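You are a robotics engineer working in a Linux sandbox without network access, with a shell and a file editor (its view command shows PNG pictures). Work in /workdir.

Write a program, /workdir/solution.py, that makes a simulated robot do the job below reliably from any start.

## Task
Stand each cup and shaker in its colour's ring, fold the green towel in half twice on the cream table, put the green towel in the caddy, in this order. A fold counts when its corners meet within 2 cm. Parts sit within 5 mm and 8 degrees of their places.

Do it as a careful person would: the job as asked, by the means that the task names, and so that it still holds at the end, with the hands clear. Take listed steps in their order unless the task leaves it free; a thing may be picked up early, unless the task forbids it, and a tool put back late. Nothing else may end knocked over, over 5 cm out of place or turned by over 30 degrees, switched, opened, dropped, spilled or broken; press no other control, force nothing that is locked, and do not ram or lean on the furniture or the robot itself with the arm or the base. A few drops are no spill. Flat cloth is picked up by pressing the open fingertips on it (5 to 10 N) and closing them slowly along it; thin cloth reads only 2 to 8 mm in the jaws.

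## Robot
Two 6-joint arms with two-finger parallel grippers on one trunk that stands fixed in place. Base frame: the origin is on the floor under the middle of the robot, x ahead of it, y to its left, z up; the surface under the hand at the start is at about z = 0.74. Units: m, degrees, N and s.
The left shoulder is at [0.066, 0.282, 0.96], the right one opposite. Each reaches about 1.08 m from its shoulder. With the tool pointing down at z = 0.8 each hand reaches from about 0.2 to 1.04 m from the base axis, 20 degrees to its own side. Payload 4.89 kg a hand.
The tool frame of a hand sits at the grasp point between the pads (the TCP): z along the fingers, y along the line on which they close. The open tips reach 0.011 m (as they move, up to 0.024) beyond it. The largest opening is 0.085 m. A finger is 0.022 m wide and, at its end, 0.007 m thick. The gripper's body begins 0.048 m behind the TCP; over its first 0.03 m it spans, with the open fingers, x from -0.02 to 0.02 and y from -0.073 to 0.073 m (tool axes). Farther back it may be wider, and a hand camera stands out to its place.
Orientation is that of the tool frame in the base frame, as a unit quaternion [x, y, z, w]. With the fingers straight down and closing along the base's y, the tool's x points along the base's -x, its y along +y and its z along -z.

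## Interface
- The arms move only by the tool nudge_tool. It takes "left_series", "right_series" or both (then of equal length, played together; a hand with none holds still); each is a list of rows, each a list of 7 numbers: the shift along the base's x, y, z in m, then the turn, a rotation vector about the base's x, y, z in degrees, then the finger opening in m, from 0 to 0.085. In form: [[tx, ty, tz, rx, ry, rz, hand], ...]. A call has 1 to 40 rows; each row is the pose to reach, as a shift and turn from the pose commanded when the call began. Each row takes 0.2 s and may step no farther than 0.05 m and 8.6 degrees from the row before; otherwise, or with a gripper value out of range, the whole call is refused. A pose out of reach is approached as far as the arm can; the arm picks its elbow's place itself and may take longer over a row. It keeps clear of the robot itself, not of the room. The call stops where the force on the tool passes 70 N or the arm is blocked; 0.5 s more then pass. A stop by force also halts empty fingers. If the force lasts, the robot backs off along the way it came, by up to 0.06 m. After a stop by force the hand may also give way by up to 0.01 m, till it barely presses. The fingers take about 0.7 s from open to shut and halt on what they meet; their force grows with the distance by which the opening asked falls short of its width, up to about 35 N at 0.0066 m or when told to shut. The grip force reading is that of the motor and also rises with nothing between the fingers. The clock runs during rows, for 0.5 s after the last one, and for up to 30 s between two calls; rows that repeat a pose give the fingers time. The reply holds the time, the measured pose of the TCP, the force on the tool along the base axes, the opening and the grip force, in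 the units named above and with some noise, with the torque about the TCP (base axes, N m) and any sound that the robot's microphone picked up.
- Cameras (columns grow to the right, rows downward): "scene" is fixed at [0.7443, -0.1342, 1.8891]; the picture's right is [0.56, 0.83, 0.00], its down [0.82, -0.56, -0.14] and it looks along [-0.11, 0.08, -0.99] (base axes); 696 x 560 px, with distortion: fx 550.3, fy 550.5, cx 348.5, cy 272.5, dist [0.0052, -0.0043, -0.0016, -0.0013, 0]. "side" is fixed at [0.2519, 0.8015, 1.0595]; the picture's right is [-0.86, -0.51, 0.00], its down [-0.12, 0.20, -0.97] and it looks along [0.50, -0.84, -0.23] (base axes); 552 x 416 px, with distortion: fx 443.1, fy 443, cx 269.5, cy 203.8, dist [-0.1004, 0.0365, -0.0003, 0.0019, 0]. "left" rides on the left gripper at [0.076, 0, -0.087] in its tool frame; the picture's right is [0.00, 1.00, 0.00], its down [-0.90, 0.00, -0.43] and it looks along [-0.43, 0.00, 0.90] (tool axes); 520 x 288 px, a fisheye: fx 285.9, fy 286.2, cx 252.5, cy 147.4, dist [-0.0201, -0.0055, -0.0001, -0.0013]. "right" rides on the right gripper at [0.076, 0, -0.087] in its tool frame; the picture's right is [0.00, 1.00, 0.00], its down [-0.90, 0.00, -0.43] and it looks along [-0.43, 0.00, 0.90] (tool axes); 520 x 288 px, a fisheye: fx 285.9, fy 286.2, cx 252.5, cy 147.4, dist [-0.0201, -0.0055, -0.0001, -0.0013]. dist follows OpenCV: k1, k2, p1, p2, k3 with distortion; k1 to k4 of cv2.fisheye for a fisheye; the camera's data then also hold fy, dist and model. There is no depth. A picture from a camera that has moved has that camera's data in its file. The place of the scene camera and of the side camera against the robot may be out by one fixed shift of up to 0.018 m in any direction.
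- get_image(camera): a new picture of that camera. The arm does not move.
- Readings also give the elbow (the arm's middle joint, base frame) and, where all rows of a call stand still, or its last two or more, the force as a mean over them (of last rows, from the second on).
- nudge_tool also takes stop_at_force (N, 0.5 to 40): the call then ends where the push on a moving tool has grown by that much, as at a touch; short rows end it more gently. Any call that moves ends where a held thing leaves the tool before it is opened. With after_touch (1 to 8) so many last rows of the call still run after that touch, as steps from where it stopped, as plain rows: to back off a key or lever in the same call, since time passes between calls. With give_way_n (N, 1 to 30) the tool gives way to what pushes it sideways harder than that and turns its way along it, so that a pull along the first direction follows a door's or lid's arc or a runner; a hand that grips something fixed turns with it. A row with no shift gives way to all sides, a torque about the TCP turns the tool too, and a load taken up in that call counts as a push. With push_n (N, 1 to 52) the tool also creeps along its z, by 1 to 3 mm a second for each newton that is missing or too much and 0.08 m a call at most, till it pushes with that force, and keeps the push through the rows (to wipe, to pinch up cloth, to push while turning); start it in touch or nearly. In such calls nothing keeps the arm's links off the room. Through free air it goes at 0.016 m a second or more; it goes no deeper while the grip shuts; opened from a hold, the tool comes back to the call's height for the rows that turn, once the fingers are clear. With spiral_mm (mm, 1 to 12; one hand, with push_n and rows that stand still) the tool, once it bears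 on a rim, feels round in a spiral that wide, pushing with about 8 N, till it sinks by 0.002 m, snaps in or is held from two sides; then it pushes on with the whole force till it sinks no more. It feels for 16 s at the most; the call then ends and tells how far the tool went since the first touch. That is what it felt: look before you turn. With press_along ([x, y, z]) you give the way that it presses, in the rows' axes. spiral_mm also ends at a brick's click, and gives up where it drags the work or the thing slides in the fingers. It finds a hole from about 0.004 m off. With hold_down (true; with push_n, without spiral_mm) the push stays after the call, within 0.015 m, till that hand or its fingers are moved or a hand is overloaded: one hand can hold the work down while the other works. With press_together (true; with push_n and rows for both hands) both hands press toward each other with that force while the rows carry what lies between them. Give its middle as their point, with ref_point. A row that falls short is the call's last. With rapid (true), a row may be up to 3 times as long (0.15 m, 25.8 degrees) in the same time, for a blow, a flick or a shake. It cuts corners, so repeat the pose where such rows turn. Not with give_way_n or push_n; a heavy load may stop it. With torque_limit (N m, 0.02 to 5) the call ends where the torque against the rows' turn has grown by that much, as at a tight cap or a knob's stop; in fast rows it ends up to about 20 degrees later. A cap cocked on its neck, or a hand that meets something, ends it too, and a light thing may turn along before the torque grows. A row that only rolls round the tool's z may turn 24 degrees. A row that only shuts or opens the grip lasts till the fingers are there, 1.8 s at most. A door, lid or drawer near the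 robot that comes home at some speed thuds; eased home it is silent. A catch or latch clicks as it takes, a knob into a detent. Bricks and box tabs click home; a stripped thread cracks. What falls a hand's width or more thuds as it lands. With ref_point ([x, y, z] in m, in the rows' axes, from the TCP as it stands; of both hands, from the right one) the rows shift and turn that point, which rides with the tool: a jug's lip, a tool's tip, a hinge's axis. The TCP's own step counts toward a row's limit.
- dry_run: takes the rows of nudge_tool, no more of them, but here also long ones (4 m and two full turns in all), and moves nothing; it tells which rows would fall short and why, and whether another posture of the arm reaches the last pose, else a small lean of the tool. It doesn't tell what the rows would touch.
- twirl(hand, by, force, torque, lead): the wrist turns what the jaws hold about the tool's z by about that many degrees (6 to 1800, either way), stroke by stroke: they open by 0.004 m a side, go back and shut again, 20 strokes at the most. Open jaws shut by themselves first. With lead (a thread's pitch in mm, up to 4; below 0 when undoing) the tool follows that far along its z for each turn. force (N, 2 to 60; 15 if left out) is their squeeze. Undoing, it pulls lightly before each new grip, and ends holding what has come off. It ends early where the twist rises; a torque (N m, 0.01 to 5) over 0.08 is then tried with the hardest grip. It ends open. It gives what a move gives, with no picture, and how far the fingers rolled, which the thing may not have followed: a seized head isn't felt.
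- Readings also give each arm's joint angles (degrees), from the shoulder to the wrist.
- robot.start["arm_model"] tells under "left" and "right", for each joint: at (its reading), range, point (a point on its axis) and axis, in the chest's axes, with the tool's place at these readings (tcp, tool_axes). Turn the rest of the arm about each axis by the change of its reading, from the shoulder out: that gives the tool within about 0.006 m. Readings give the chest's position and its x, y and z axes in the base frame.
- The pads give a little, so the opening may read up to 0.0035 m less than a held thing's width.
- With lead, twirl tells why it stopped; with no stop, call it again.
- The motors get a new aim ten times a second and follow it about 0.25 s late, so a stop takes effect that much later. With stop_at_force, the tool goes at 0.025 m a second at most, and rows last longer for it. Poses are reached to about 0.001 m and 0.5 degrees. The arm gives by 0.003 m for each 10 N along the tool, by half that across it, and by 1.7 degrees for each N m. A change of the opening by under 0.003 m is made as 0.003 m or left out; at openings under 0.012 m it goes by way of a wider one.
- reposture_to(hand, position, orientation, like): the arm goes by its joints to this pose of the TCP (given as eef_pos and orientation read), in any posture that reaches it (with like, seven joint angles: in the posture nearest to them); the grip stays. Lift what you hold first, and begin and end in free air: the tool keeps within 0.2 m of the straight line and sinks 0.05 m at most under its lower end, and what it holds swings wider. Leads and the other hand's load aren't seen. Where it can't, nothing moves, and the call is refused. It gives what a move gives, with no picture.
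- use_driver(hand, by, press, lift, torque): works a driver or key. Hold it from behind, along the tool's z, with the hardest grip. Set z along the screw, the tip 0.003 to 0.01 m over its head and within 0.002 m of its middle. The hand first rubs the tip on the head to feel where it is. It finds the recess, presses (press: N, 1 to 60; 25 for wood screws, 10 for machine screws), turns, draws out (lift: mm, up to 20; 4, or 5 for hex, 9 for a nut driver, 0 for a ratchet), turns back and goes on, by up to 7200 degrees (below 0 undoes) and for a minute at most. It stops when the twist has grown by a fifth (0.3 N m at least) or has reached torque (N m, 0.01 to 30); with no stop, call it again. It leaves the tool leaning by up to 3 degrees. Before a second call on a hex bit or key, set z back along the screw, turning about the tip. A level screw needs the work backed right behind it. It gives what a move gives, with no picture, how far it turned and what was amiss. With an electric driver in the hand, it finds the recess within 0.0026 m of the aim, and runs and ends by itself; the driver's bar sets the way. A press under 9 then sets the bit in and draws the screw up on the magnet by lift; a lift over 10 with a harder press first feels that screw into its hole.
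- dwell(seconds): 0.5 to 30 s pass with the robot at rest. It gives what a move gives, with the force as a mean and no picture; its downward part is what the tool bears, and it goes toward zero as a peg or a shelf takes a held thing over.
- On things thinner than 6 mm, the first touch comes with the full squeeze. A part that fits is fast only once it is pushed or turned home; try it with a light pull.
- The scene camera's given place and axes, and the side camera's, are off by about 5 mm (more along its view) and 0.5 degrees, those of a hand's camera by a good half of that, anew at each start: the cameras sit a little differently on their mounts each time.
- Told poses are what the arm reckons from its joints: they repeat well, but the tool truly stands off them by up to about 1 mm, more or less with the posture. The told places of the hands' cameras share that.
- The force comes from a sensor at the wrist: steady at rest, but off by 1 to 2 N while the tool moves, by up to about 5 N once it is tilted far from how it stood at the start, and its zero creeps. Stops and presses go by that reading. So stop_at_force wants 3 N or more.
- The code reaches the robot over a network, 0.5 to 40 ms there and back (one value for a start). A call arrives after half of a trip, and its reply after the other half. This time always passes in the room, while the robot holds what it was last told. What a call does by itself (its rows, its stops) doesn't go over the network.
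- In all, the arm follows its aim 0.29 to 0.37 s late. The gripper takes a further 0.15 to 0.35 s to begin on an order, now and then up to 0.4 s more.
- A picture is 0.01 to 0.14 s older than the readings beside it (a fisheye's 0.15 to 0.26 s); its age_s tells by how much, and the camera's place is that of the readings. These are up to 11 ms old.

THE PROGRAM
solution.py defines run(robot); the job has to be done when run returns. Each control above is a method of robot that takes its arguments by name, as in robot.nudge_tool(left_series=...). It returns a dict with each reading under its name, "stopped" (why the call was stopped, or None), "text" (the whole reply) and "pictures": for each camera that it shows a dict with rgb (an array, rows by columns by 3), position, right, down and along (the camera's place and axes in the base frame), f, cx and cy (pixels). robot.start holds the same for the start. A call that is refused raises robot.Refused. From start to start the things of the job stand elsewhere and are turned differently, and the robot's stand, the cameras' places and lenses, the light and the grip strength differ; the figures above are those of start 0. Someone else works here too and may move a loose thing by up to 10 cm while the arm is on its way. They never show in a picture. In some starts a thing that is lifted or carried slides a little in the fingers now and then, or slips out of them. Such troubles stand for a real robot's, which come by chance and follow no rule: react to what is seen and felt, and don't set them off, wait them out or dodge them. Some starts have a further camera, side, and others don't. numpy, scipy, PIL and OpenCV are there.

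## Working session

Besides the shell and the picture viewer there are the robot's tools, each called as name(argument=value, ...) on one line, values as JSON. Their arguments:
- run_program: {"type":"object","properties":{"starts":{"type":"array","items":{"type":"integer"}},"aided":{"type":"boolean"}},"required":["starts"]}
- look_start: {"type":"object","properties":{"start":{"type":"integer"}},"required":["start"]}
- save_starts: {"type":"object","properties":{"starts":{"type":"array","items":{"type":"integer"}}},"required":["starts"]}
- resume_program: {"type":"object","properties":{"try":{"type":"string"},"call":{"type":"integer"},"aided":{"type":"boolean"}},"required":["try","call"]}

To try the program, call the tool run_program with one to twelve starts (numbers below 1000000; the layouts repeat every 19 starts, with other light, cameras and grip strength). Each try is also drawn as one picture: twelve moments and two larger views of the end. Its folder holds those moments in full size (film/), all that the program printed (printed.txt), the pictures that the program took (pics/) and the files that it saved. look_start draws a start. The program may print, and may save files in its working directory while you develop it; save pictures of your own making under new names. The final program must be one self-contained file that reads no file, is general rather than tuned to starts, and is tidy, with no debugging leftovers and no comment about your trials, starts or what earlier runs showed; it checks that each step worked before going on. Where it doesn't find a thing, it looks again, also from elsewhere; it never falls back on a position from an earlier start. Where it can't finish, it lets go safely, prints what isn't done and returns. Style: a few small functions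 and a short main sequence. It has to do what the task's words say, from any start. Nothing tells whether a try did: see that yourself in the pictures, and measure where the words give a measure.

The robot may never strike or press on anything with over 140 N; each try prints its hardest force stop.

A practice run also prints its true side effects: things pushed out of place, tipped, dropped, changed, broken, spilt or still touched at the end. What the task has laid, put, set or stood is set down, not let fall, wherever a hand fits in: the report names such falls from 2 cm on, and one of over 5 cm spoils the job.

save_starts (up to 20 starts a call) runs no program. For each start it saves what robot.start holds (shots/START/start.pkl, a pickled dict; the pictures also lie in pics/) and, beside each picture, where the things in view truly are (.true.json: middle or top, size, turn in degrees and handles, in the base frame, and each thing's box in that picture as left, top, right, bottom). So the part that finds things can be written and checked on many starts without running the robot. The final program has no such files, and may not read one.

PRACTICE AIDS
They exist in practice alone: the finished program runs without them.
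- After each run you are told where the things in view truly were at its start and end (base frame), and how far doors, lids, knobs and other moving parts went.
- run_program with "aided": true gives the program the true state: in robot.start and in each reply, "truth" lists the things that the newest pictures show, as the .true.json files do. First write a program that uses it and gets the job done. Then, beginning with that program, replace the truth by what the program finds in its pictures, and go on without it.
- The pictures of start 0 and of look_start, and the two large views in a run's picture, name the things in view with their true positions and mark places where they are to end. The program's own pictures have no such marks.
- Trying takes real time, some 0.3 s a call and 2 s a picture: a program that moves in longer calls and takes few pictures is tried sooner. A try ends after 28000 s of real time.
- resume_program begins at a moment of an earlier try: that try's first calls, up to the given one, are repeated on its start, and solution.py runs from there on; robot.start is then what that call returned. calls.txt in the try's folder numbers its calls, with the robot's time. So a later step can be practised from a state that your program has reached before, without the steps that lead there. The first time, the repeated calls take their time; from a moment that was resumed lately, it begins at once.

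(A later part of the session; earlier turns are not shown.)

run_program(starts=[114,115,116,119,120,123,124,128,129,130,131,132], aided=true)

```text
start 114: the program ran to its end; ended at 506 s after 330 calls; force stops 0; side effects: none; picture: runs/030_start114/film.png
truly, at the start (base frame, m): red picnic cup middle [0.746, 0.391, 0.783], turned -90.0 degrees; yellow picnic cup middle [0.576, 0.391, 0.783], turned -90.0 degrees; blue picnic cup middle [0.885, 0.379, 0.78], turned 60.0 degrees; orange picnic cup middle [0.661, 0.391, 0.783], turned -90.0 degrees; salt shaker middle [0.726, 0.213, 0.756], turned -1.0 degrees; pepper shaker middle [0.842, 0.274, 0.784], turned 76.0 degrees; herb shaker middle [0.576, 0.306, 0.784], turned -90.0 degrees; spice shaker middle [0.778, 0.325, 0.784], turned 13.0 degrees; green towel middle [0.666, 0.052, 0.762], its own corners [[0.666, 0.12, 0.741], [0.765, -0.012, 0.743], [0.693, 0.018, 0.794], [0.605, 0.182, 0.741]], 24% lying open; cream table top [0.639, -0.039, 0.74], turned 90.0 degrees; caddy top [0.642, -0.429, 0.746], turned -90.0 degrees; cup board middle [0.704, 0.351, 0.744], turned -90.0 degrees; caddy middle [0.704, -0.429, 0.758], turned -90.0 degrees
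truly, at the end (base frame, m): red picnic cup middle [0.746, 0.391, 0.783], turned -90.0 degrees; yellow picnic cup middle [0.576, 0.391, 0.783], turned -90.0 degrees; blue picnic cup middle [0.885, 0.379, 0.78], turned 60.0 degrees; orange picnic cup middle [0.661, 0.391, 0.783], turned -90.0 degrees; salt shaker middle [0.726, 0.213, 0.756], turned -1.0 degrees; pepper shaker middle [0.842, 0.274, 0.784], turned 76.0 degrees; herb shaker middle [0.576, 0.306, 0.784], turned -90.0 degrees; spice shaker middle [0.778, 0.325, 0.784], turned 13.0 degrees; green towel middle [0.549, -0.003, 0.745], its own corners [[0.378, -0.036, 0.742], [0.374, -0.046, 0.741], [0.577, 0.186, 0.741], [0.561, 0.178, 0.742]], 44% lying open; cream table top [0.639, -0.039, 0.74], turned 90.0 degrees; caddy top [0.642, -0.429, 0.746], turned -90.0 degrees; cup board middle [0.704, 0.351, 0.744], turned -90.0 degrees; caddy middle [0.704, -0.429, 0.758], turned -90.0 degrees; green outlet valve middle [0.689, 0.665, 0.757], turned -90.0 degrees
Not done: the red cup is not in its ring; the yellow cup is not in its ring; the blue cup is not in its ring; the orange cup is not in its ring; the purple shaker is not in its ring; the green shaker is not in its ring; the black shaker is not in its ring; the white shaker is not in its ring; the towel is not folded and in the caddy

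start 115: the program ran to its end; ended at 468 s after 225 calls; force stops 0; side effects: none; picture: runs/030_start115/film.png
truly, at the start (base frame, m): red picnic cup middle [0.777, 0.386, 0.783], turned -91.0 degrees; yellow picnic cup middle [0.607, 0.389, 0.783], turned -91.0 degrees; blue picnic cup middle [0.862, 0.384, 0.783], turned -91.0 degrees; orange picnic cup middle [0.698, 0.363, 0.783], turned 80.0 degrees; salt shaker middle [0.691, 0.303, 0.784], turned -91.0 degrees; pepper shaker middle [0.864, 0.27, 0.784], turned -142.0 degrees; herb shaker middle [0.632, 0.297, 0.784], turned -155.0 degrees; spice shaker middle [0.796, 0.312, 0.784], turned 156.0 degrees; green towel middle [0.699, -0.051, 0.763], its own corners [[0.741, 0.027, 0.741], [0.79, -0.123, 0.742], [0.714, -0.108, 0.81], [0.62, 0.071, 0.742]], 24% lying open; cream table top [0.639, -0.039, 0.74], turned 90.0 degrees; caddy top [0.642, -0.429, 0.746], turned -90.0 degrees; cup board middle [0.734, 0.347, 0.744], turned -91.0 degrees; caddy middle [0.704, -0.429, 0.758], turned -90.0 degrees; green outlet valve middle [0.689, 0.665, 0.757], turned -90.0 degrees; chrome valve cover middle [0.759, 0.665, 0.759], turned -90.0 degrees
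truly, at the end (base frame, m): red picnic cup middle [0.777, 0.386, 0.783], turned -91.0 degrees; yellow picnic cup middle [0.607, 0.389, 0.783], turned -91.0 degrees; blue picnic cup middle [0.862, 0.384, 0.783], turned -91.0 degrees; orange picnic cup middle [0.698, 0.363, 0.783], turned 80.0 degrees; salt shaker middle [0.691, 0.303, 0.784], turned -91.0 degrees; pepper shaker middle [0.864, 0.27, 0.784], turned -142.0 degrees; herb shaker middle [0.632, 0.297, 0.784], turned -155.0 degrees; spice shaker middle [0.796, 0.312, 0.784], turned 156.0 degrees; green towel middle [0.553, 0.0, 0.743], its own corners [[0.351, -0.044, 0.745], [0.372, -0.034, 0.757], [0.598, 0.203, 0.745], [0.587, 0.194, 0.741]], 52% lying open; cream table top [0.639, -0.039, 0.74], turned 90.0 degrees; caddy top [0.642, -0.429, 0.746], turned -90.0 degrees; cup board middle [0.734, 0.347, 0.744], turned -91.0 degrees; caddy middle [0.704, -0.429, 0.758], turned -90.0 degrees
Trying again: the towel slipped

start 116: the program ran to its end; ended at 520 s after 330 calls; force stops 0; side effects: none; picture: runs/030_start116/film.png
truly, at the start (base frame, m): red picnic cup middle [0.702, 0.319, 0.783], turned -93.0 degrees; yellow picnic cup middle [0.532, 0.327, 0.783], turned -93.0 degrees; blue picnic cup middle [0.773, 0.338, 0.783], turned 85.0 degrees; orange picnic cup middle [0.617, 0.323, 0.783], turned -93.0 degrees; salt shaker middle [0.582, 0.25, 0.784], turned -10.0 degrees; pepper shaker middle [0.787, 0.21, 0.784], turned 5.0 degrees; herb shaker middle [0.528, 0.242, 0.784], turned -93.0 degrees; spice shaker middle [0.721, 0.255, 0.784], turned 70.0 degrees; green towel middle [0.665, -0.093, 0.762], its own corners [[0.695, -0.024, 0.741], [0.749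, -0.178, 0.744], [0.688, -0.136, 0.783], [0.649, 0.045, 0.741]], 25% lying open; cream table top [0.589, -0.139, 0.74], turned 90.0 degrees; caddy top [0.592, -0.529, 0.746], turned -90.0 degrees; cup board middle [0.658, 0.281, 0.744], turned -93.0 degrees; caddy middle [0.654, -0.529, 0.758], turned -90.0 degrees
truly, at the end (base frame, m): red picnic cup middle [0.702, 0.319, 0.783], turned -93.0 degrees; yellow picnic cup middle [0.532, 0.327, 0.783], turned -93.0 degrees; blue picnic cup middle [0.773, 0.338, 0.783], turned 85.0 degrees; orange picnic cup middle [0.617, 0.323, 0.783], turned -93.0 degrees; salt shaker middle [0.582, 0.25, 0.784], turned -10.0 degrees; pepper shaker middle [0.787, 0.21, 0.784], turned 5.0 degrees; herb shaker middle [0.528, 0.242, 0.784], turned -93.0 degrees; spice shaker middle [0.721, 0.255, 0.784], turned 70.0 degrees; green towel middle [0.567, -0.094, 0.747], its own corners [[0.414, -0.113, 0.745], [0.413, -0.134, 0.741], [0.55, 0.075, 0.741], [0.539, 0.07, 0.742]], 38% lying open; cream table top [0.589, -0.139, 0.74], turned 90.0 degrees; caddy top [0.592, -0.529, 0.746], turned -90.0 degrees; cup board middle [0.658, 0.281, 0.744], turned -93.0 degrees; caddy middle [0.654, -0.529, 0.758], turned -90.0 degrees; green outlet valve middle [0.639, 0.565, 0.757], turned -90.0 degrees; chrome valve cover middle [0.709, 0.565, 0.759], turned -90.0 degrees; yellow ball cage middle [0.639, 0.645, 0.759], turned -90.0 degrees
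Not done: the red cup is not in its ring; the yellow cup is not in its ring; the blue cup is not in its ring; the orange cup is not in its ring; the purple shaker is not in its ring; the green shaker is not in its ring; the black shaker is not in its ring; the white shaker is not in its ring; the towel is not folded and in the caddy

start 119: the program ran to its end; ended at 526 s after 328 calls; force stops 0; side effects: none; picture: runs/030_start119/film.png
truly, at the start (base frame, m): red picnic cup middle [0.745, 0.447, 0.78], turned -172.0 degrees; yellow picnic cup middle [0.621, 0.416, 0.783], turned 117.0 degrees; blue picnic cup middle [0.842, 0.447, 0.78], turned 84.0 degrees; orange picnic cup middle [0.731, 0.355, 0.783], turned 177.0 degrees; salt shaker middle [0.798, 0.376, 0.784], turned -165.0 degrees; pepper shaker middle [0.803, 0.211, 0.756], turned 1.0 degrees; herb shaker middle [0.482, 0.288, 0.756], turned -90.0 degrees; spice shaker middle [0.737, 0.225, 0.756], turned 2.0 degrees; green towel middle [0.708, -0.006, 0.759], its own corners [[0.734, 0.066, 0.741], [0.815, -0.035, 0.745], [0.74, -0.05, 0.791], [0.621, 0.097, 0.742]], 24% lying open; cream table top [0.639, -0.039, 0.74], turned 90.0 degrees; caddy top [0.642, -0.429, 0.746], turned -90.0 degrees; cup board middle [0.704, 0.351, 0.744], turned -90.0 degrees; caddy middle [0.704, -0.429, 0.758], turned -90.0 degrees; green outlet valve middle [0.689, 0.665, 0.757], turned -90.0 degrees; chrome valve cover middle [0.759, 0.665, 0.759], turned -90.0 degrees
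truly, at the end (base frame, m): red picnic cup middle [0.745, 0.447, 0.78], turned -172.0 degrees; yellow picnic cup middle [0.621, 0.416, 0.783], turned 117.0 degrees; blue picnic cup middle [0.842, 0.447, 0.78], turned 84.0 degrees; orange picnic cup middle [0.731, 0.355, 0.783], turned 177.0 degrees; salt shaker middle [0.798, 0.376, 0.784], turned -165.0 degrees; pepper shaker middle [0.803, 0.211, 0.756], turned 1.0 degrees; herb shaker middle [0.482, 0.171, 0.756], turned 90.0 degrees; spice shaker middle [0.737, 0.225, 0.756], turned 2.0 degrees; green towel middle [0.601, -0.004, 0.749], its own corners [[0.463, -0.013, 0.747], [0.481, -0.04, 0.741], [0.567, 0.146, 0.741], [0.554, 0.133, 0.742]], 31% lying open; cream table top [0.639, -0.039, 0.74], turned 90.0 degrees; caddy top [0.642, -0.429, 0.746], turned -90.0 degrees; cup board middle [0.704, 0.351, 0.744], turned -90.0 degrees; caddy middle [0.704, -0.429, 0.758], turned -90.0 degrees; green outlet valve middle [0.689, 0.665, 0.757], turned -90.0 degrees
Not done: the red cup is not in its ring; the yellow cup is not in its ring; the blue cup is not in its ring; the orange cup is not in its ring; the purple shaker is not in its ring; the green shaker is not in its ring; the black shaker is not in its ring; the white shaker is not in its ring; the towel is not folded and in the caddy

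start 120: the program ran to its end; ended at 630 s after 370 calls; force stops 0; side effects: none; picture: runs/030_start120/film.png
truly, at the start (base frame, m): red picnic cup middle [0.752, 0.282, 0.783], turned 172.0 degrees; yellow picnic cup middle [0.597, 0.222, 0.783], turned -82.0 degrees; blue picnic cup middle [0.849, 0.259, 0.783], turned -82.0 degrees; orange picnic cup middle [0.681, 0.234, 0.783], turned -82.0 degrees; salt shaker middle [0.72, 0.123, 0.784], turned 34.0 degrees; pepper shaker middle [0.877, 0.199, 0.784], turned 68.0 degrees; herb shaker middle [0.78, 0.209, 0.784], turned -1.0 degrees; spice shaker middle [0.812, 0.161, 0.784], turned -55.0 degrees; green towel middle [0.725, -0.101, 0.762], its own corners [[0.782, -0.037, 0.741], [0.8, -0.18, 0.745], [0.739, -0.14, 0.799], [0.705, 0.039, 0.741]], 24% lying open; cream table top [0.639, -0.189, 0.74], turned 90.0 degrees; caddy top [0.642, -0.579, 0.746], turned -90.0 degrees; caddy middle [0.704, -0.579, 0.758], turned -90.0 degrees
truly, at the end (base frame, m): red picnic cup middle [0.752, 0.282, 0.783], turned 172.0 degrees; yellow picnic cup middle [0.597, 0.222, 0.783], turned -82.0 degrees; blue picnic cup middle [0.849, 0.259, 0.783], turned -82.0 degrees; orange picnic cup middle [0.681, 0.234, 0.783], turned -82.0 degrees; salt shaker middle [0.72, 0.123, 0.784], turned 34.0 degrees; pepper shaker middle [0.877, 0.199, 0.784], turned 68.0 degrees; herb shaker middle [0.78, 0.209, 0.784], turned -1.0 degrees; spice shaker middle [0.812, 0.161, 0.784], turned -55.0 degrees; green towel middle [0.539, -0.179, 0.746], its own corners [[0.493, -0.012, 0.743], [0.467, -0.039, 0.742], [0.411, -0.176, 0.743], [0.394, -0.209, 0.741]], 38% lying open; cream table top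 [0.639, -0.189, 0.74], turned 90.0 degrees; caddy top [0.642, -0.579, 0.746], turned -90.0 degrees; caddy middle [0.704, -0.579, 0.758], turned -90.0 degrees; cup board middle [0.729, 0.201, 0.744], turned -82.0 degrees
Not done: the red cup is not in its ring; the yellow cup is not in its ring; the blue cup is not in its ring; the orange cup is not in its ring; the purple shaker is not in its ring; the green shaker is not in its ring; the black shaker is not in its ring; the white shaker is not in its ring; the towel is not folded and in the caddy

start 123: the program ran to its end; ended at 507 s after 338 calls; force stops 0; side effects: none; picture: runs/030_start123/film.png
truly, at the start (base frame, m): red picnic cup middle [0.695, 0.433, 0.783], turned -87.0 degrees; yellow picnic cup middle [0.525, 0.425, 0.783], turned -87.0 degrees; blue picnic cup middle [0.829, 0.475, 0.781], turned 171.0 degrees; orange picnic cup middle [0.603, 0.463, 0.783], turned -147.0 degrees; salt shaker middle [0.583, 0.34, 0.784], turned 91.0 degrees; pepper shaker middle [0.805, 0.372, 0.784], turned -115.0 degrees; herb shaker middle [0.529, 0.34, 0.784], turned -87.0 degrees; spice shaker middle [0.666, 0.344, 0.784], turned 165.0 degrees; green towel middle [0.657, 0.007, 0.762], its own corners [[0.661, 0.093, 0.741], [0.773, -0.023, 0.744], [0.706, -0.024, 0.791], [0.544, 0.117, 0.741]], 25% lying open; cream table top [0.589, 0.011, 0.74], turned 90.0 degrees; caddy top [0.592, -0.379, 0.746], turned -90.0 degrees; cup board middle [0.655, 0.391, 0.744], turned -87.0 degrees; caddy middle [0.654, -0.379, 0.758], turned -90.0 degrees
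truly, at the end (base frame, m): red picnic cup middle [0.695, 0.433, 0.783], turned -87.0 degrees; yellow picnic cup middle [0.525, 0.425, 0.783], turned -87.0 degrees; blue picnic cup middle [0.829, 0.475, 0.781], turned 171.0 degrees; orange picnic cup middle [0.603, 0.463, 0.783], turned -147.0 degrees; salt shaker middle [0.583, 0.34, 0.784], turned 91.0 degrees; pepper shaker middle [0.805, 0.372, 0.784], turned -115.0 degrees; herb shaker middle [0.529, 0.34, 0.784], turned -87.0 degrees; spice shaker middle [0.666, 0.344, 0.784], turned 165.0 degrees; green towel middle [0.545, 0.049, 0.745], its own corners [[0.392, 0.055, 0.742], [0.366, -0.001, 0.741], [0.56, 0.238, 0.741], [0.552, 0.198, 0.742]], 44% lying open; cream table top [0.589, 0.011, 0.74], turned 90.0 degrees; caddy top [0.592, -0.379, 0.746], turned -90.0 degrees; cup board middle [0.655, 0.391, 0.744], turned -87.0 degrees; caddy middle [0.654, -0.379, 0.758], turned -90.0 degrees; green outlet valve middle [0.639, 0.715, 0.757], turned -90.0 degrees; chrome valve cover middle [0.709, 0.715, 0.759], turned -90.0 degrees; yellow ball cage middle [0.639, 0.795, 0.759], turned -90.0 degrees
Not done: the red cup is not in its ring; the yellow cup is not in its ring; the blue cup is not in its ring; the orange cup is not in its ring; the purple shaker is not in its ring; the green shaker is not in its ring; the black shaker is not in its ring; the white shaker is not in its ring; the towel is not folded and in the caddy

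start 124: the program ran to its end; ended at 434 s after 222 calls; force stops 0; side effects: none; picture: runs/030_start124/film.png
truly, at the start (base frame, m): red picnic cup middle [0.695, 0.442, 0.783], turned -90.0 degrees; yellow picnic cup middle [0.525, 0.441, 0.783], turned -90.0 degrees; blue picnic cup middle [0.789, 0.471, 0.783], turned -133.0 degrees; orange picnic cup middle [0.61, 0.441, 0.783], turned -90.0 degrees; salt shaker middle [0.882, 0.325, 0.756], turned -93.0 degrees; pepper shaker middle [0.717, 0.382, 0.784], turned -81.0 degrees; herb shaker middle [0.526, 0.356, 0.784], turned -90.0 degrees; spice shaker middle [0.649, 0.272, 0.756], turned -1.0 degrees; green towel middle [0.649, 0.016, 0.761], its own corners [[0.634, 0.098, 0.741], [0.758, -0.014, 0.744], [0.685, -0.003, 0.789], [0.543, 0.124, 0.741]], 24% lying open; cream table top [0.589, 0.011, 0.74], turned 90.0 degrees; caddy top [0.592, -0.379, 0.746], turned -90.0 degrees; cup board middle [0.654, 0.401, 0.744], turned -90.0 degrees; caddy middle [0.654, -0.379, 0.758], turned -90.0 degrees; green outlet valve middle [0.639, 0.715, 0.757], turned -90.0 degrees; chrome valve cover middle [0.709, 0.715, 0.759], turned -90.0 degrees
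truly, at the end (base frame, m): red picnic cup middle [0.695, 0.442, 0.783], turned -90.0 degrees; yellow picnic cup middle [0.525, 0.441, 0.783], turned -90.0 degrees; blue picnic cup middle [0.789, 0.471, 0.783], turned -133.0 degrees; orange picnic cup middle [0.61, 0.441, 0.783], turned -90.0 degrees; salt shaker middle [0.882, 0.325, 0.756], turned -93.0 degrees; pepper shaker middle [0.717, 0.382, 0.784], turned -81.0 degrees; herb shaker middle [0.526, 0.356, 0.784], turned -90.0 degrees; spice shaker middle [0.649, 0.272, 0.756], turned -1.0 degrees; green towel middle [0.628, 0.031, 0.742], its own corners [[0.393, 0.188, 0.741], [0.759, 0.203, 0.743], [0.75, -0.121, 0.754], [0.42, -0.138, 0.759]], 86% lying open; cream table top [0.589, 0.011, 0.74], turned 90.0 degrees; caddy top [0.592, -0.379, 0.746], turned -90.0 degrees; cup board middle [0.654, 0.401, 0.744], turned -90.0 degrees; caddy middle [0.654, -0.379, 0.758], turned -90.0 degrees
Trying again: the towel lies in a heap

start 128: the program ran to its end; ended at 586 s after 381 calls; force stops 0; side effects: none; picture: runs/030_start128/film.png
truly, at the start (base frame, m): red picnic cup middle [0.851, 0.435, 0.78], turned -95.0 degrees; yellow picnic cup middle [0.632, 0.379, 0.783], turned -90.0 degrees; blue picnic cup middle [0.923, 0.336, 0.783], turned 165.0 degrees; orange picnic cup middle [0.717, 0.379, 0.783], turned -90.0 degrees; salt shaker middle [0.843, 0.334, 0.784], turned -51.0 degrees; pepper shaker middle [0.853, 0.265, 0.784], turned 49.0 degrees; herb shaker middle [0.647, 0.281, 0.784], turned -128.0 degrees; spice shaker middle [0.778, 0.303, 0.784], turned 177.0 degrees; green towel middle [0.713, -0.018, 0.763], its own corners [[0.761, 0.041, 0.748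], [0.789, -0.111, 0.743], [0.644, -0.105, 0.741], [0.691, 0.13, 0.741]], 27% lying open; cream table top [0.689, -0.039, 0.74], turned 90.0 degrees; caddy top [0.692, -0.429, 0.746], turned -90.0 degrees; cup board middle [0.76, 0.339, 0.744], turned -90.0 degrees
truly, at the end (base frame, m): red picnic cup middle [0.851, 0.435, 0.78], turned -95.0 degrees; yellow picnic cup middle [0.632, 0.379, 0.783], turned -90.0 degrees; blue picnic cup middle [0.923, 0.336, 0.783], turned 165.0 degrees; orange picnic cup middle [0.717, 0.379, 0.783], turned -90.0 degrees; salt shaker middle [0.843, 0.334, 0.784], turned -51.0 degrees; pepper shaker middle [0.853, 0.265, 0.784], turned 49.0 degrees; herb shaker middle [0.647, 0.281, 0.784], turned -128.0 degrees; spice shaker middle [0.778, 0.303, 0.784], turned 177.0 degrees; green towel middle [0.553, -0.03, 0.745], its own corners [[0.379, -0.047, 0.743], [0.436, -0.007, 0.743], [0.525, 0.122, 0.741], [0.569, 0.123, 0.741]], 43% lying open; cream table top [0.689, -0.039, 0.74], turned 90.0 degrees; caddy top [0.692, -0.429, 0.746], turned -90.0 degrees; cup board middle [0.76, 0.339, 0.744], turned -90.0 degrees; green outlet valve middle [0.739, 0.665, 0.757], turned -90.0 degrees
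Not done: the red cup is not in its ring; the yellow cup is not in its ring; the blue cup is not in its ring; the orange cup is not in its ring; the purple shaker is not in its ring; the green shaker is not in its ring; the black shaker is not in its ring; the white shaker is not in its ring; the towel is not folded and in the caddy

start 129: the program ran to its end; ended at 548 s after 350 calls; force stops 0; side effects: none; picture: runs/030_start129/film.png
truly, at the start (base frame, m): red picnic cup middle [0.696, 0.241, 0.783], turned -90.0 degrees; yellow picnic cup middle [0.526, 0.241, 0.783], turned -90.0 degrees; blue picnic cup middle [0.786, 0.279, 0.783], turned -106.0 degrees; orange picnic cup middle [0.611, 0.241, 0.783], turned -90.0 degrees; salt shaker middle [0.584, 0.143, 0.784], turned -25.0 degrees; pepper shaker middle [0.877, 0.181, 0.756], turned -89.0 degrees; herb shaker middle [0.681, 0.18, 0.784], turned -6.0 degrees; spice shaker middle [0.7, 0.061, 0.756], turned 0.0 degrees; green towel middle [0.642, -0.162, 0.763], its own corners [[0.692, -0.101, 0.741], [0.713, -0.262, 0.744], [0.642, -0.201, 0.808], [0.671, -0.01, 0.741]], 26% lying open; cream table top [0.589, -0.189, 0.74], turned 90.0 degrees; caddy top [0.592, -0.579, 0.746], turned -90.0 degrees; caddy middle [0.654, -0.579, 0.758], turned -90.0 degrees; cup board middle [0.654, 0.201, 0.744], turned -90.0 degrees
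truly, at the end (base frame, m): red picnic cup middle [0.696, 0.241, 0.783], turned -90.0 degrees; yellow picnic cup middle [0.526, 0.241, 0.783], turned -90.0 degrees; blue picnic cup middle [0.786, 0.279, 0.783], turned -106.0 degrees; orange picnic cup middle [0.611, 0.241, 0.783], turned -90.0 degrees; salt shaker middle [0.584, 0.143, 0.784], turned -25.0 degrees; pepper shaker middle [0.877, 0.181, 0.756], turned -89.0 degrees; herb shaker middle [0.681, 0.18, 0.784], turned -6.0 degrees; spice shaker middle [0.7, 0.061, 0.756], turned 0.0 degrees; green towel middle [0.57, -0.144, 0.744], its own corners [[0.611, 0.024, 0.747], [0.651, 0.02, 0.743], [0.39, -0.124, 0.743], [0.399, -0.119, 0.743]], 44% lying open; cream table top [0.589, -0.189, 0.74], turned 90.0 degrees; caddy top [0.592, -0.579, 0.746], turned -90.0 degrees; cup board middle [0.654, 0.201, 0.744], turned -90.0 degrees; caddy middle [0.654, -0.579, 0.758], turned -90.0 degrees; chrome valve cover middle [0.709, 0.515, 0.759], turned -90.0 degrees; yellow ball cage middle [0.639, 0.595, 0.759], turned -90.0 degrees
Not done: the red cup is not in its ring; the yellow cup is not in its ring; the blue cup is not in its ring; the orange cup is not in its ring; the purple shaker is not in its ring; the green shaker is not in its ring; the black shaker is not in its ring; the white shaker is not in its ring; the towel is not folded and in the caddy

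start 130: the program ran to its end; ended at 649 s after 402 calls; force stops 0; side effects: none; picture: runs/030_start130/film.png
truly, at the start (base frame, m): red picnic cup middle [0.808, 0.441, 0.783], turned -93.0 degrees; yellow picnic cup middle [0.643, 0.475, 0.783], turned 62.0 degrees; blue picnic cup middle [0.886, 0.468, 0.783], turned 85.0 degrees; orange picnic cup middle [0.723, 0.445, 0.783], turned -93.0 degrees; salt shaker middle [0.604, 0.344, 0.784], turned 178.0 degrees; pepper shaker middle [0.901, 0.324, 0.784], turned -94.0 degrees; herb shaker middle [0.668, 0.385, 0.784], turned -135.0 degrees; spice shaker middle [0.749, 0.356, 0.784], turned 178.0 degrees; green towel middle [0.728, 0.09, 0.761], its own corners [[0.751, 0.156, 0.741], [0.797, -0.001, 0.744], [0.744, 0.038, 0.791], [0.709, 0.222, 0.741]], 23% lying open; cream table top [0.689, 0.011, 0.74], turned 90.0 degrees; caddy top [0.692, -0.379, 0.746], turned -90.0 degrees; cup board middle [0.764, 0.403, 0.744], turned -93.0 degrees; caddy middle [0.754, -0.379, 0.758], turned -90.0 degrees
truly, at the end (base frame, m): red picnic cup middle [0.808, 0.441, 0.783], turned -93.0 degrees; yellow picnic cup middle [0.643, 0.475, 0.783], turned 62.0 degrees; blue picnic cup middle [0.886, 0.468, 0.783], turned 85.0 degrees; orange picnic cup middle [0.723, 0.445, 0.783], turned -93.0 degrees; salt shaker middle [0.604, 0.344, 0.784], turned 178.0 degrees; pepper shaker middle [0.901, 0.324, 0.784], turned -94.0 degrees; herb shaker middle [0.668, 0.385, 0.784], turned -135.0 degrees; spice shaker middle [0.749, 0.356, 0.784], turned 178.0 degrees; green towel middle [0.534, 0.031, 0.746], its own corners [[0.378, 0.086, 0.742], [0.37, 0.079, 0.742], [0.602, 0.194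, 0.741], [0.583, 0.189, 0.741]], 41% lying open; cream table top [0.689, 0.011, 0.74], turned 90.0 degrees; caddy top [0.692, -0.379, 0.746], turned -90.0 degrees; cup board middle [0.764, 0.403, 0.744], turned -93.0 degrees; caddy middle [0.754, -0.379, 0.758], turned -90.0 degrees
Trying again: the towel slipped
Not done: the red cup is not in its ring; the yellow cup is not in its ring; the blue cup is not in its ring; the orange cup is not in its ring; the purple shaker is not in its ring; the green shaker is not in its ring; the black shaker is not in its ring; the white shaker is not in its ring; the towel is not folded and in the caddy

start 131: the program ran to its end; ended at 500 s after 330 calls; force stops 0; side effects: none; picture: runs/030_start131/film.png
truly, at the start (base frame, m): red picnic cup middle [0.804, 0.231, 0.783], turned 40.0 degrees; yellow picnic cup middle [0.53, 0.365, 0.783], turned 92.0 degrees; blue picnic cup middle [0.832, 0.336, 0.781], turned -83.0 degrees; orange picnic cup middle [0.611, 0.341, 0.783], turned -90.0 degrees; salt shaker middle [0.644, 0.259, 0.784], turned 55.0 degrees; pepper shaker middle [0.726, 0.168, 0.756], turned -1.0 degrees; herb shaker middle [0.562, 0.246, 0.784], turned -162.0 degrees; spice shaker middle [0.439, 0.243, 0.756], turned 90.0 degrees; green towel middle [0.657, -0.046, 0.763], its own corners [[0.651, 0.027, 0.741], [0.771, -0.084, 0.744], [0.692, -0.078, 0.8], [0.536, 0.056, 0.741]], 26% lying open; cream table top [0.589, -0.089, 0.74], turned 90.0 degrees; caddy top [0.592, -0.479, 0.746], turned -90.0 degrees; caddy middle [0.654, -0.479, 0.758], turned -90.0 degrees; cup board middle [0.654, 0.301, 0.744], turned -90.0 degrees
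truly, at the end (base frame, m): red picnic cup middle [0.804, 0.231, 0.783], turned 40.0 degrees; yellow picnic cup middle [0.53, 0.365, 0.783], turned 92.0 degrees; blue picnic cup middle [0.832, 0.336, 0.781], turned -83.0 degrees; orange picnic cup middle [0.611, 0.341, 0.783], turned -90.0 degrees; salt shaker middle [0.644, 0.259, 0.784], turned 55.0 degrees; pepper shaker middle [0.726, 0.168, 0.756], turned -1.0 degrees; herb shaker middle [0.562, 0.246, 0.784], turned -162.0 degrees; spice shaker middle [0.439, 0.173, 0.756], turned 90.0 degrees; green towel middle [0.55, -0.046, 0.745], its own corners [[0.37, -0.046, 0.753], [0.398, -0.054, 0.741], [0.567, 0.127, 0.741], [0.56, 0.119, 0.743]], 44% lying open; cream table top [0.589, -0.089, 0.74], turned 90.0 degrees; caddy top [0.592, -0.479, 0.746], turned -90.0 degrees; cup board middle [0.654, 0.301, 0.744], turned -90.0 degrees; caddy middle [0.654, -0.479, 0.758], turned -90.0 degrees; green outlet valve middle [0.639, 0.615, 0.757], turned -90.0 degrees; chrome valve cover middle [0.709, 0.615, 0.759], turned -90.0 degrees
Not done: the red cup is not in its ring; the yellow cup is not in its ring; the blue cup is not in its ring; the orange cup is not in its ring; the purple shaker is not in its ring; the green shaker is not in its ring; the black shaker is not in its ring; the white shaker is not in its ring; the towel is not folded and in the caddy

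start 132: the program ran to its end; ended at 518 s after 333 calls; force stops 0; side effects: none; picture: runs/030_start132/film.png
truly, at the start (base frame, m): red picnic cup middle [0.792, 0.348, 0.783], turned -86.0 degrees; yellow picnic cup middle [0.622, 0.336, 0.783], turned -86.0 degrees; blue picnic cup middle [0.877, 0.354, 0.783], turned -86.0 degrees; orange picnic cup middle [0.714, 0.37, 0.783], turned 17.0 degrees; salt shaker middle [0.885, 0.179, 0.756], turned 6.0 degrees; pepper shaker middle [0.853, 0.285, 0.784], turned -85.0 degrees; herb shaker middle [0.603, 0.238, 0.784], turned -141.0 degrees; spice shaker middle [0.775, 0.257, 0.784], turned 176.0 degrees; green towel middle [0.729, -0.004, 0.762], its own corners [[0.798, 0.04, 0.766], [0.796, -0.101, 0.743], [0.74, -0.066, 0.791], [0.713, 0.144, 0.741]], 23% lying open; cream table top [0.639, -0.089, 0.74], turned 90.0 degrees; caddy top [0.642, -0.479, 0.746], turned -90.0 degrees; cup board middle [0.753, 0.305, 0.744], turned -86.0 degrees
truly, at the end (base frame, m): red picnic cup middle [0.792, 0.348, 0.783], turned -86.0 degrees; yellow picnic cup middle [0.622, 0.336, 0.783], turned -86.0 degrees; blue picnic cup middle [0.877, 0.354, 0.783], turned -86.0 degrees; orange picnic cup middle [0.714, 0.37, 0.783], turned 17.0 degrees; salt shaker middle [0.885, 0.179, 0.756], turned 6.0 degrees; pepper shaker middle [0.853, 0.285, 0.784], turned -85.0 degrees; herb shaker middle [0.603, 0.238, 0.784], turned -141.0 degrees; spice shaker middle [0.775, 0.257, 0.784], turned 176.0 degrees; green towel middle [0.568, -0.025, 0.745], its own corners [[0.614, 0.136, 0.752], [0.609, 0.138, 0.741], [0.395, -0.003, 0.751], [0.406, 0.013, 0.741]], 41% lying open; cream table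 top [0.639, -0.089, 0.74], turned 90.0 degrees; caddy top [0.642, -0.479, 0.746], turned -90.0 degrees; caddy middle [0.704, -0.479, 0.758], turned -90.0 degrees; cup board middle [0.753, 0.305, 0.744], turned -86.0 degrees; green outlet valve middle [0.689, 0.615, 0.757], turned -90.0 degrees
Not done: the red cup is not in its ring; the yellow cup is not in its ring; the blue cup is not in its ring; the orange cup is not in its ring; the purple shaker is not in its ring; the green shaker is not in its ring; the black shaker is not in its ring; the white shaker is not in its ring; the towel is not folded and in the caddy
```

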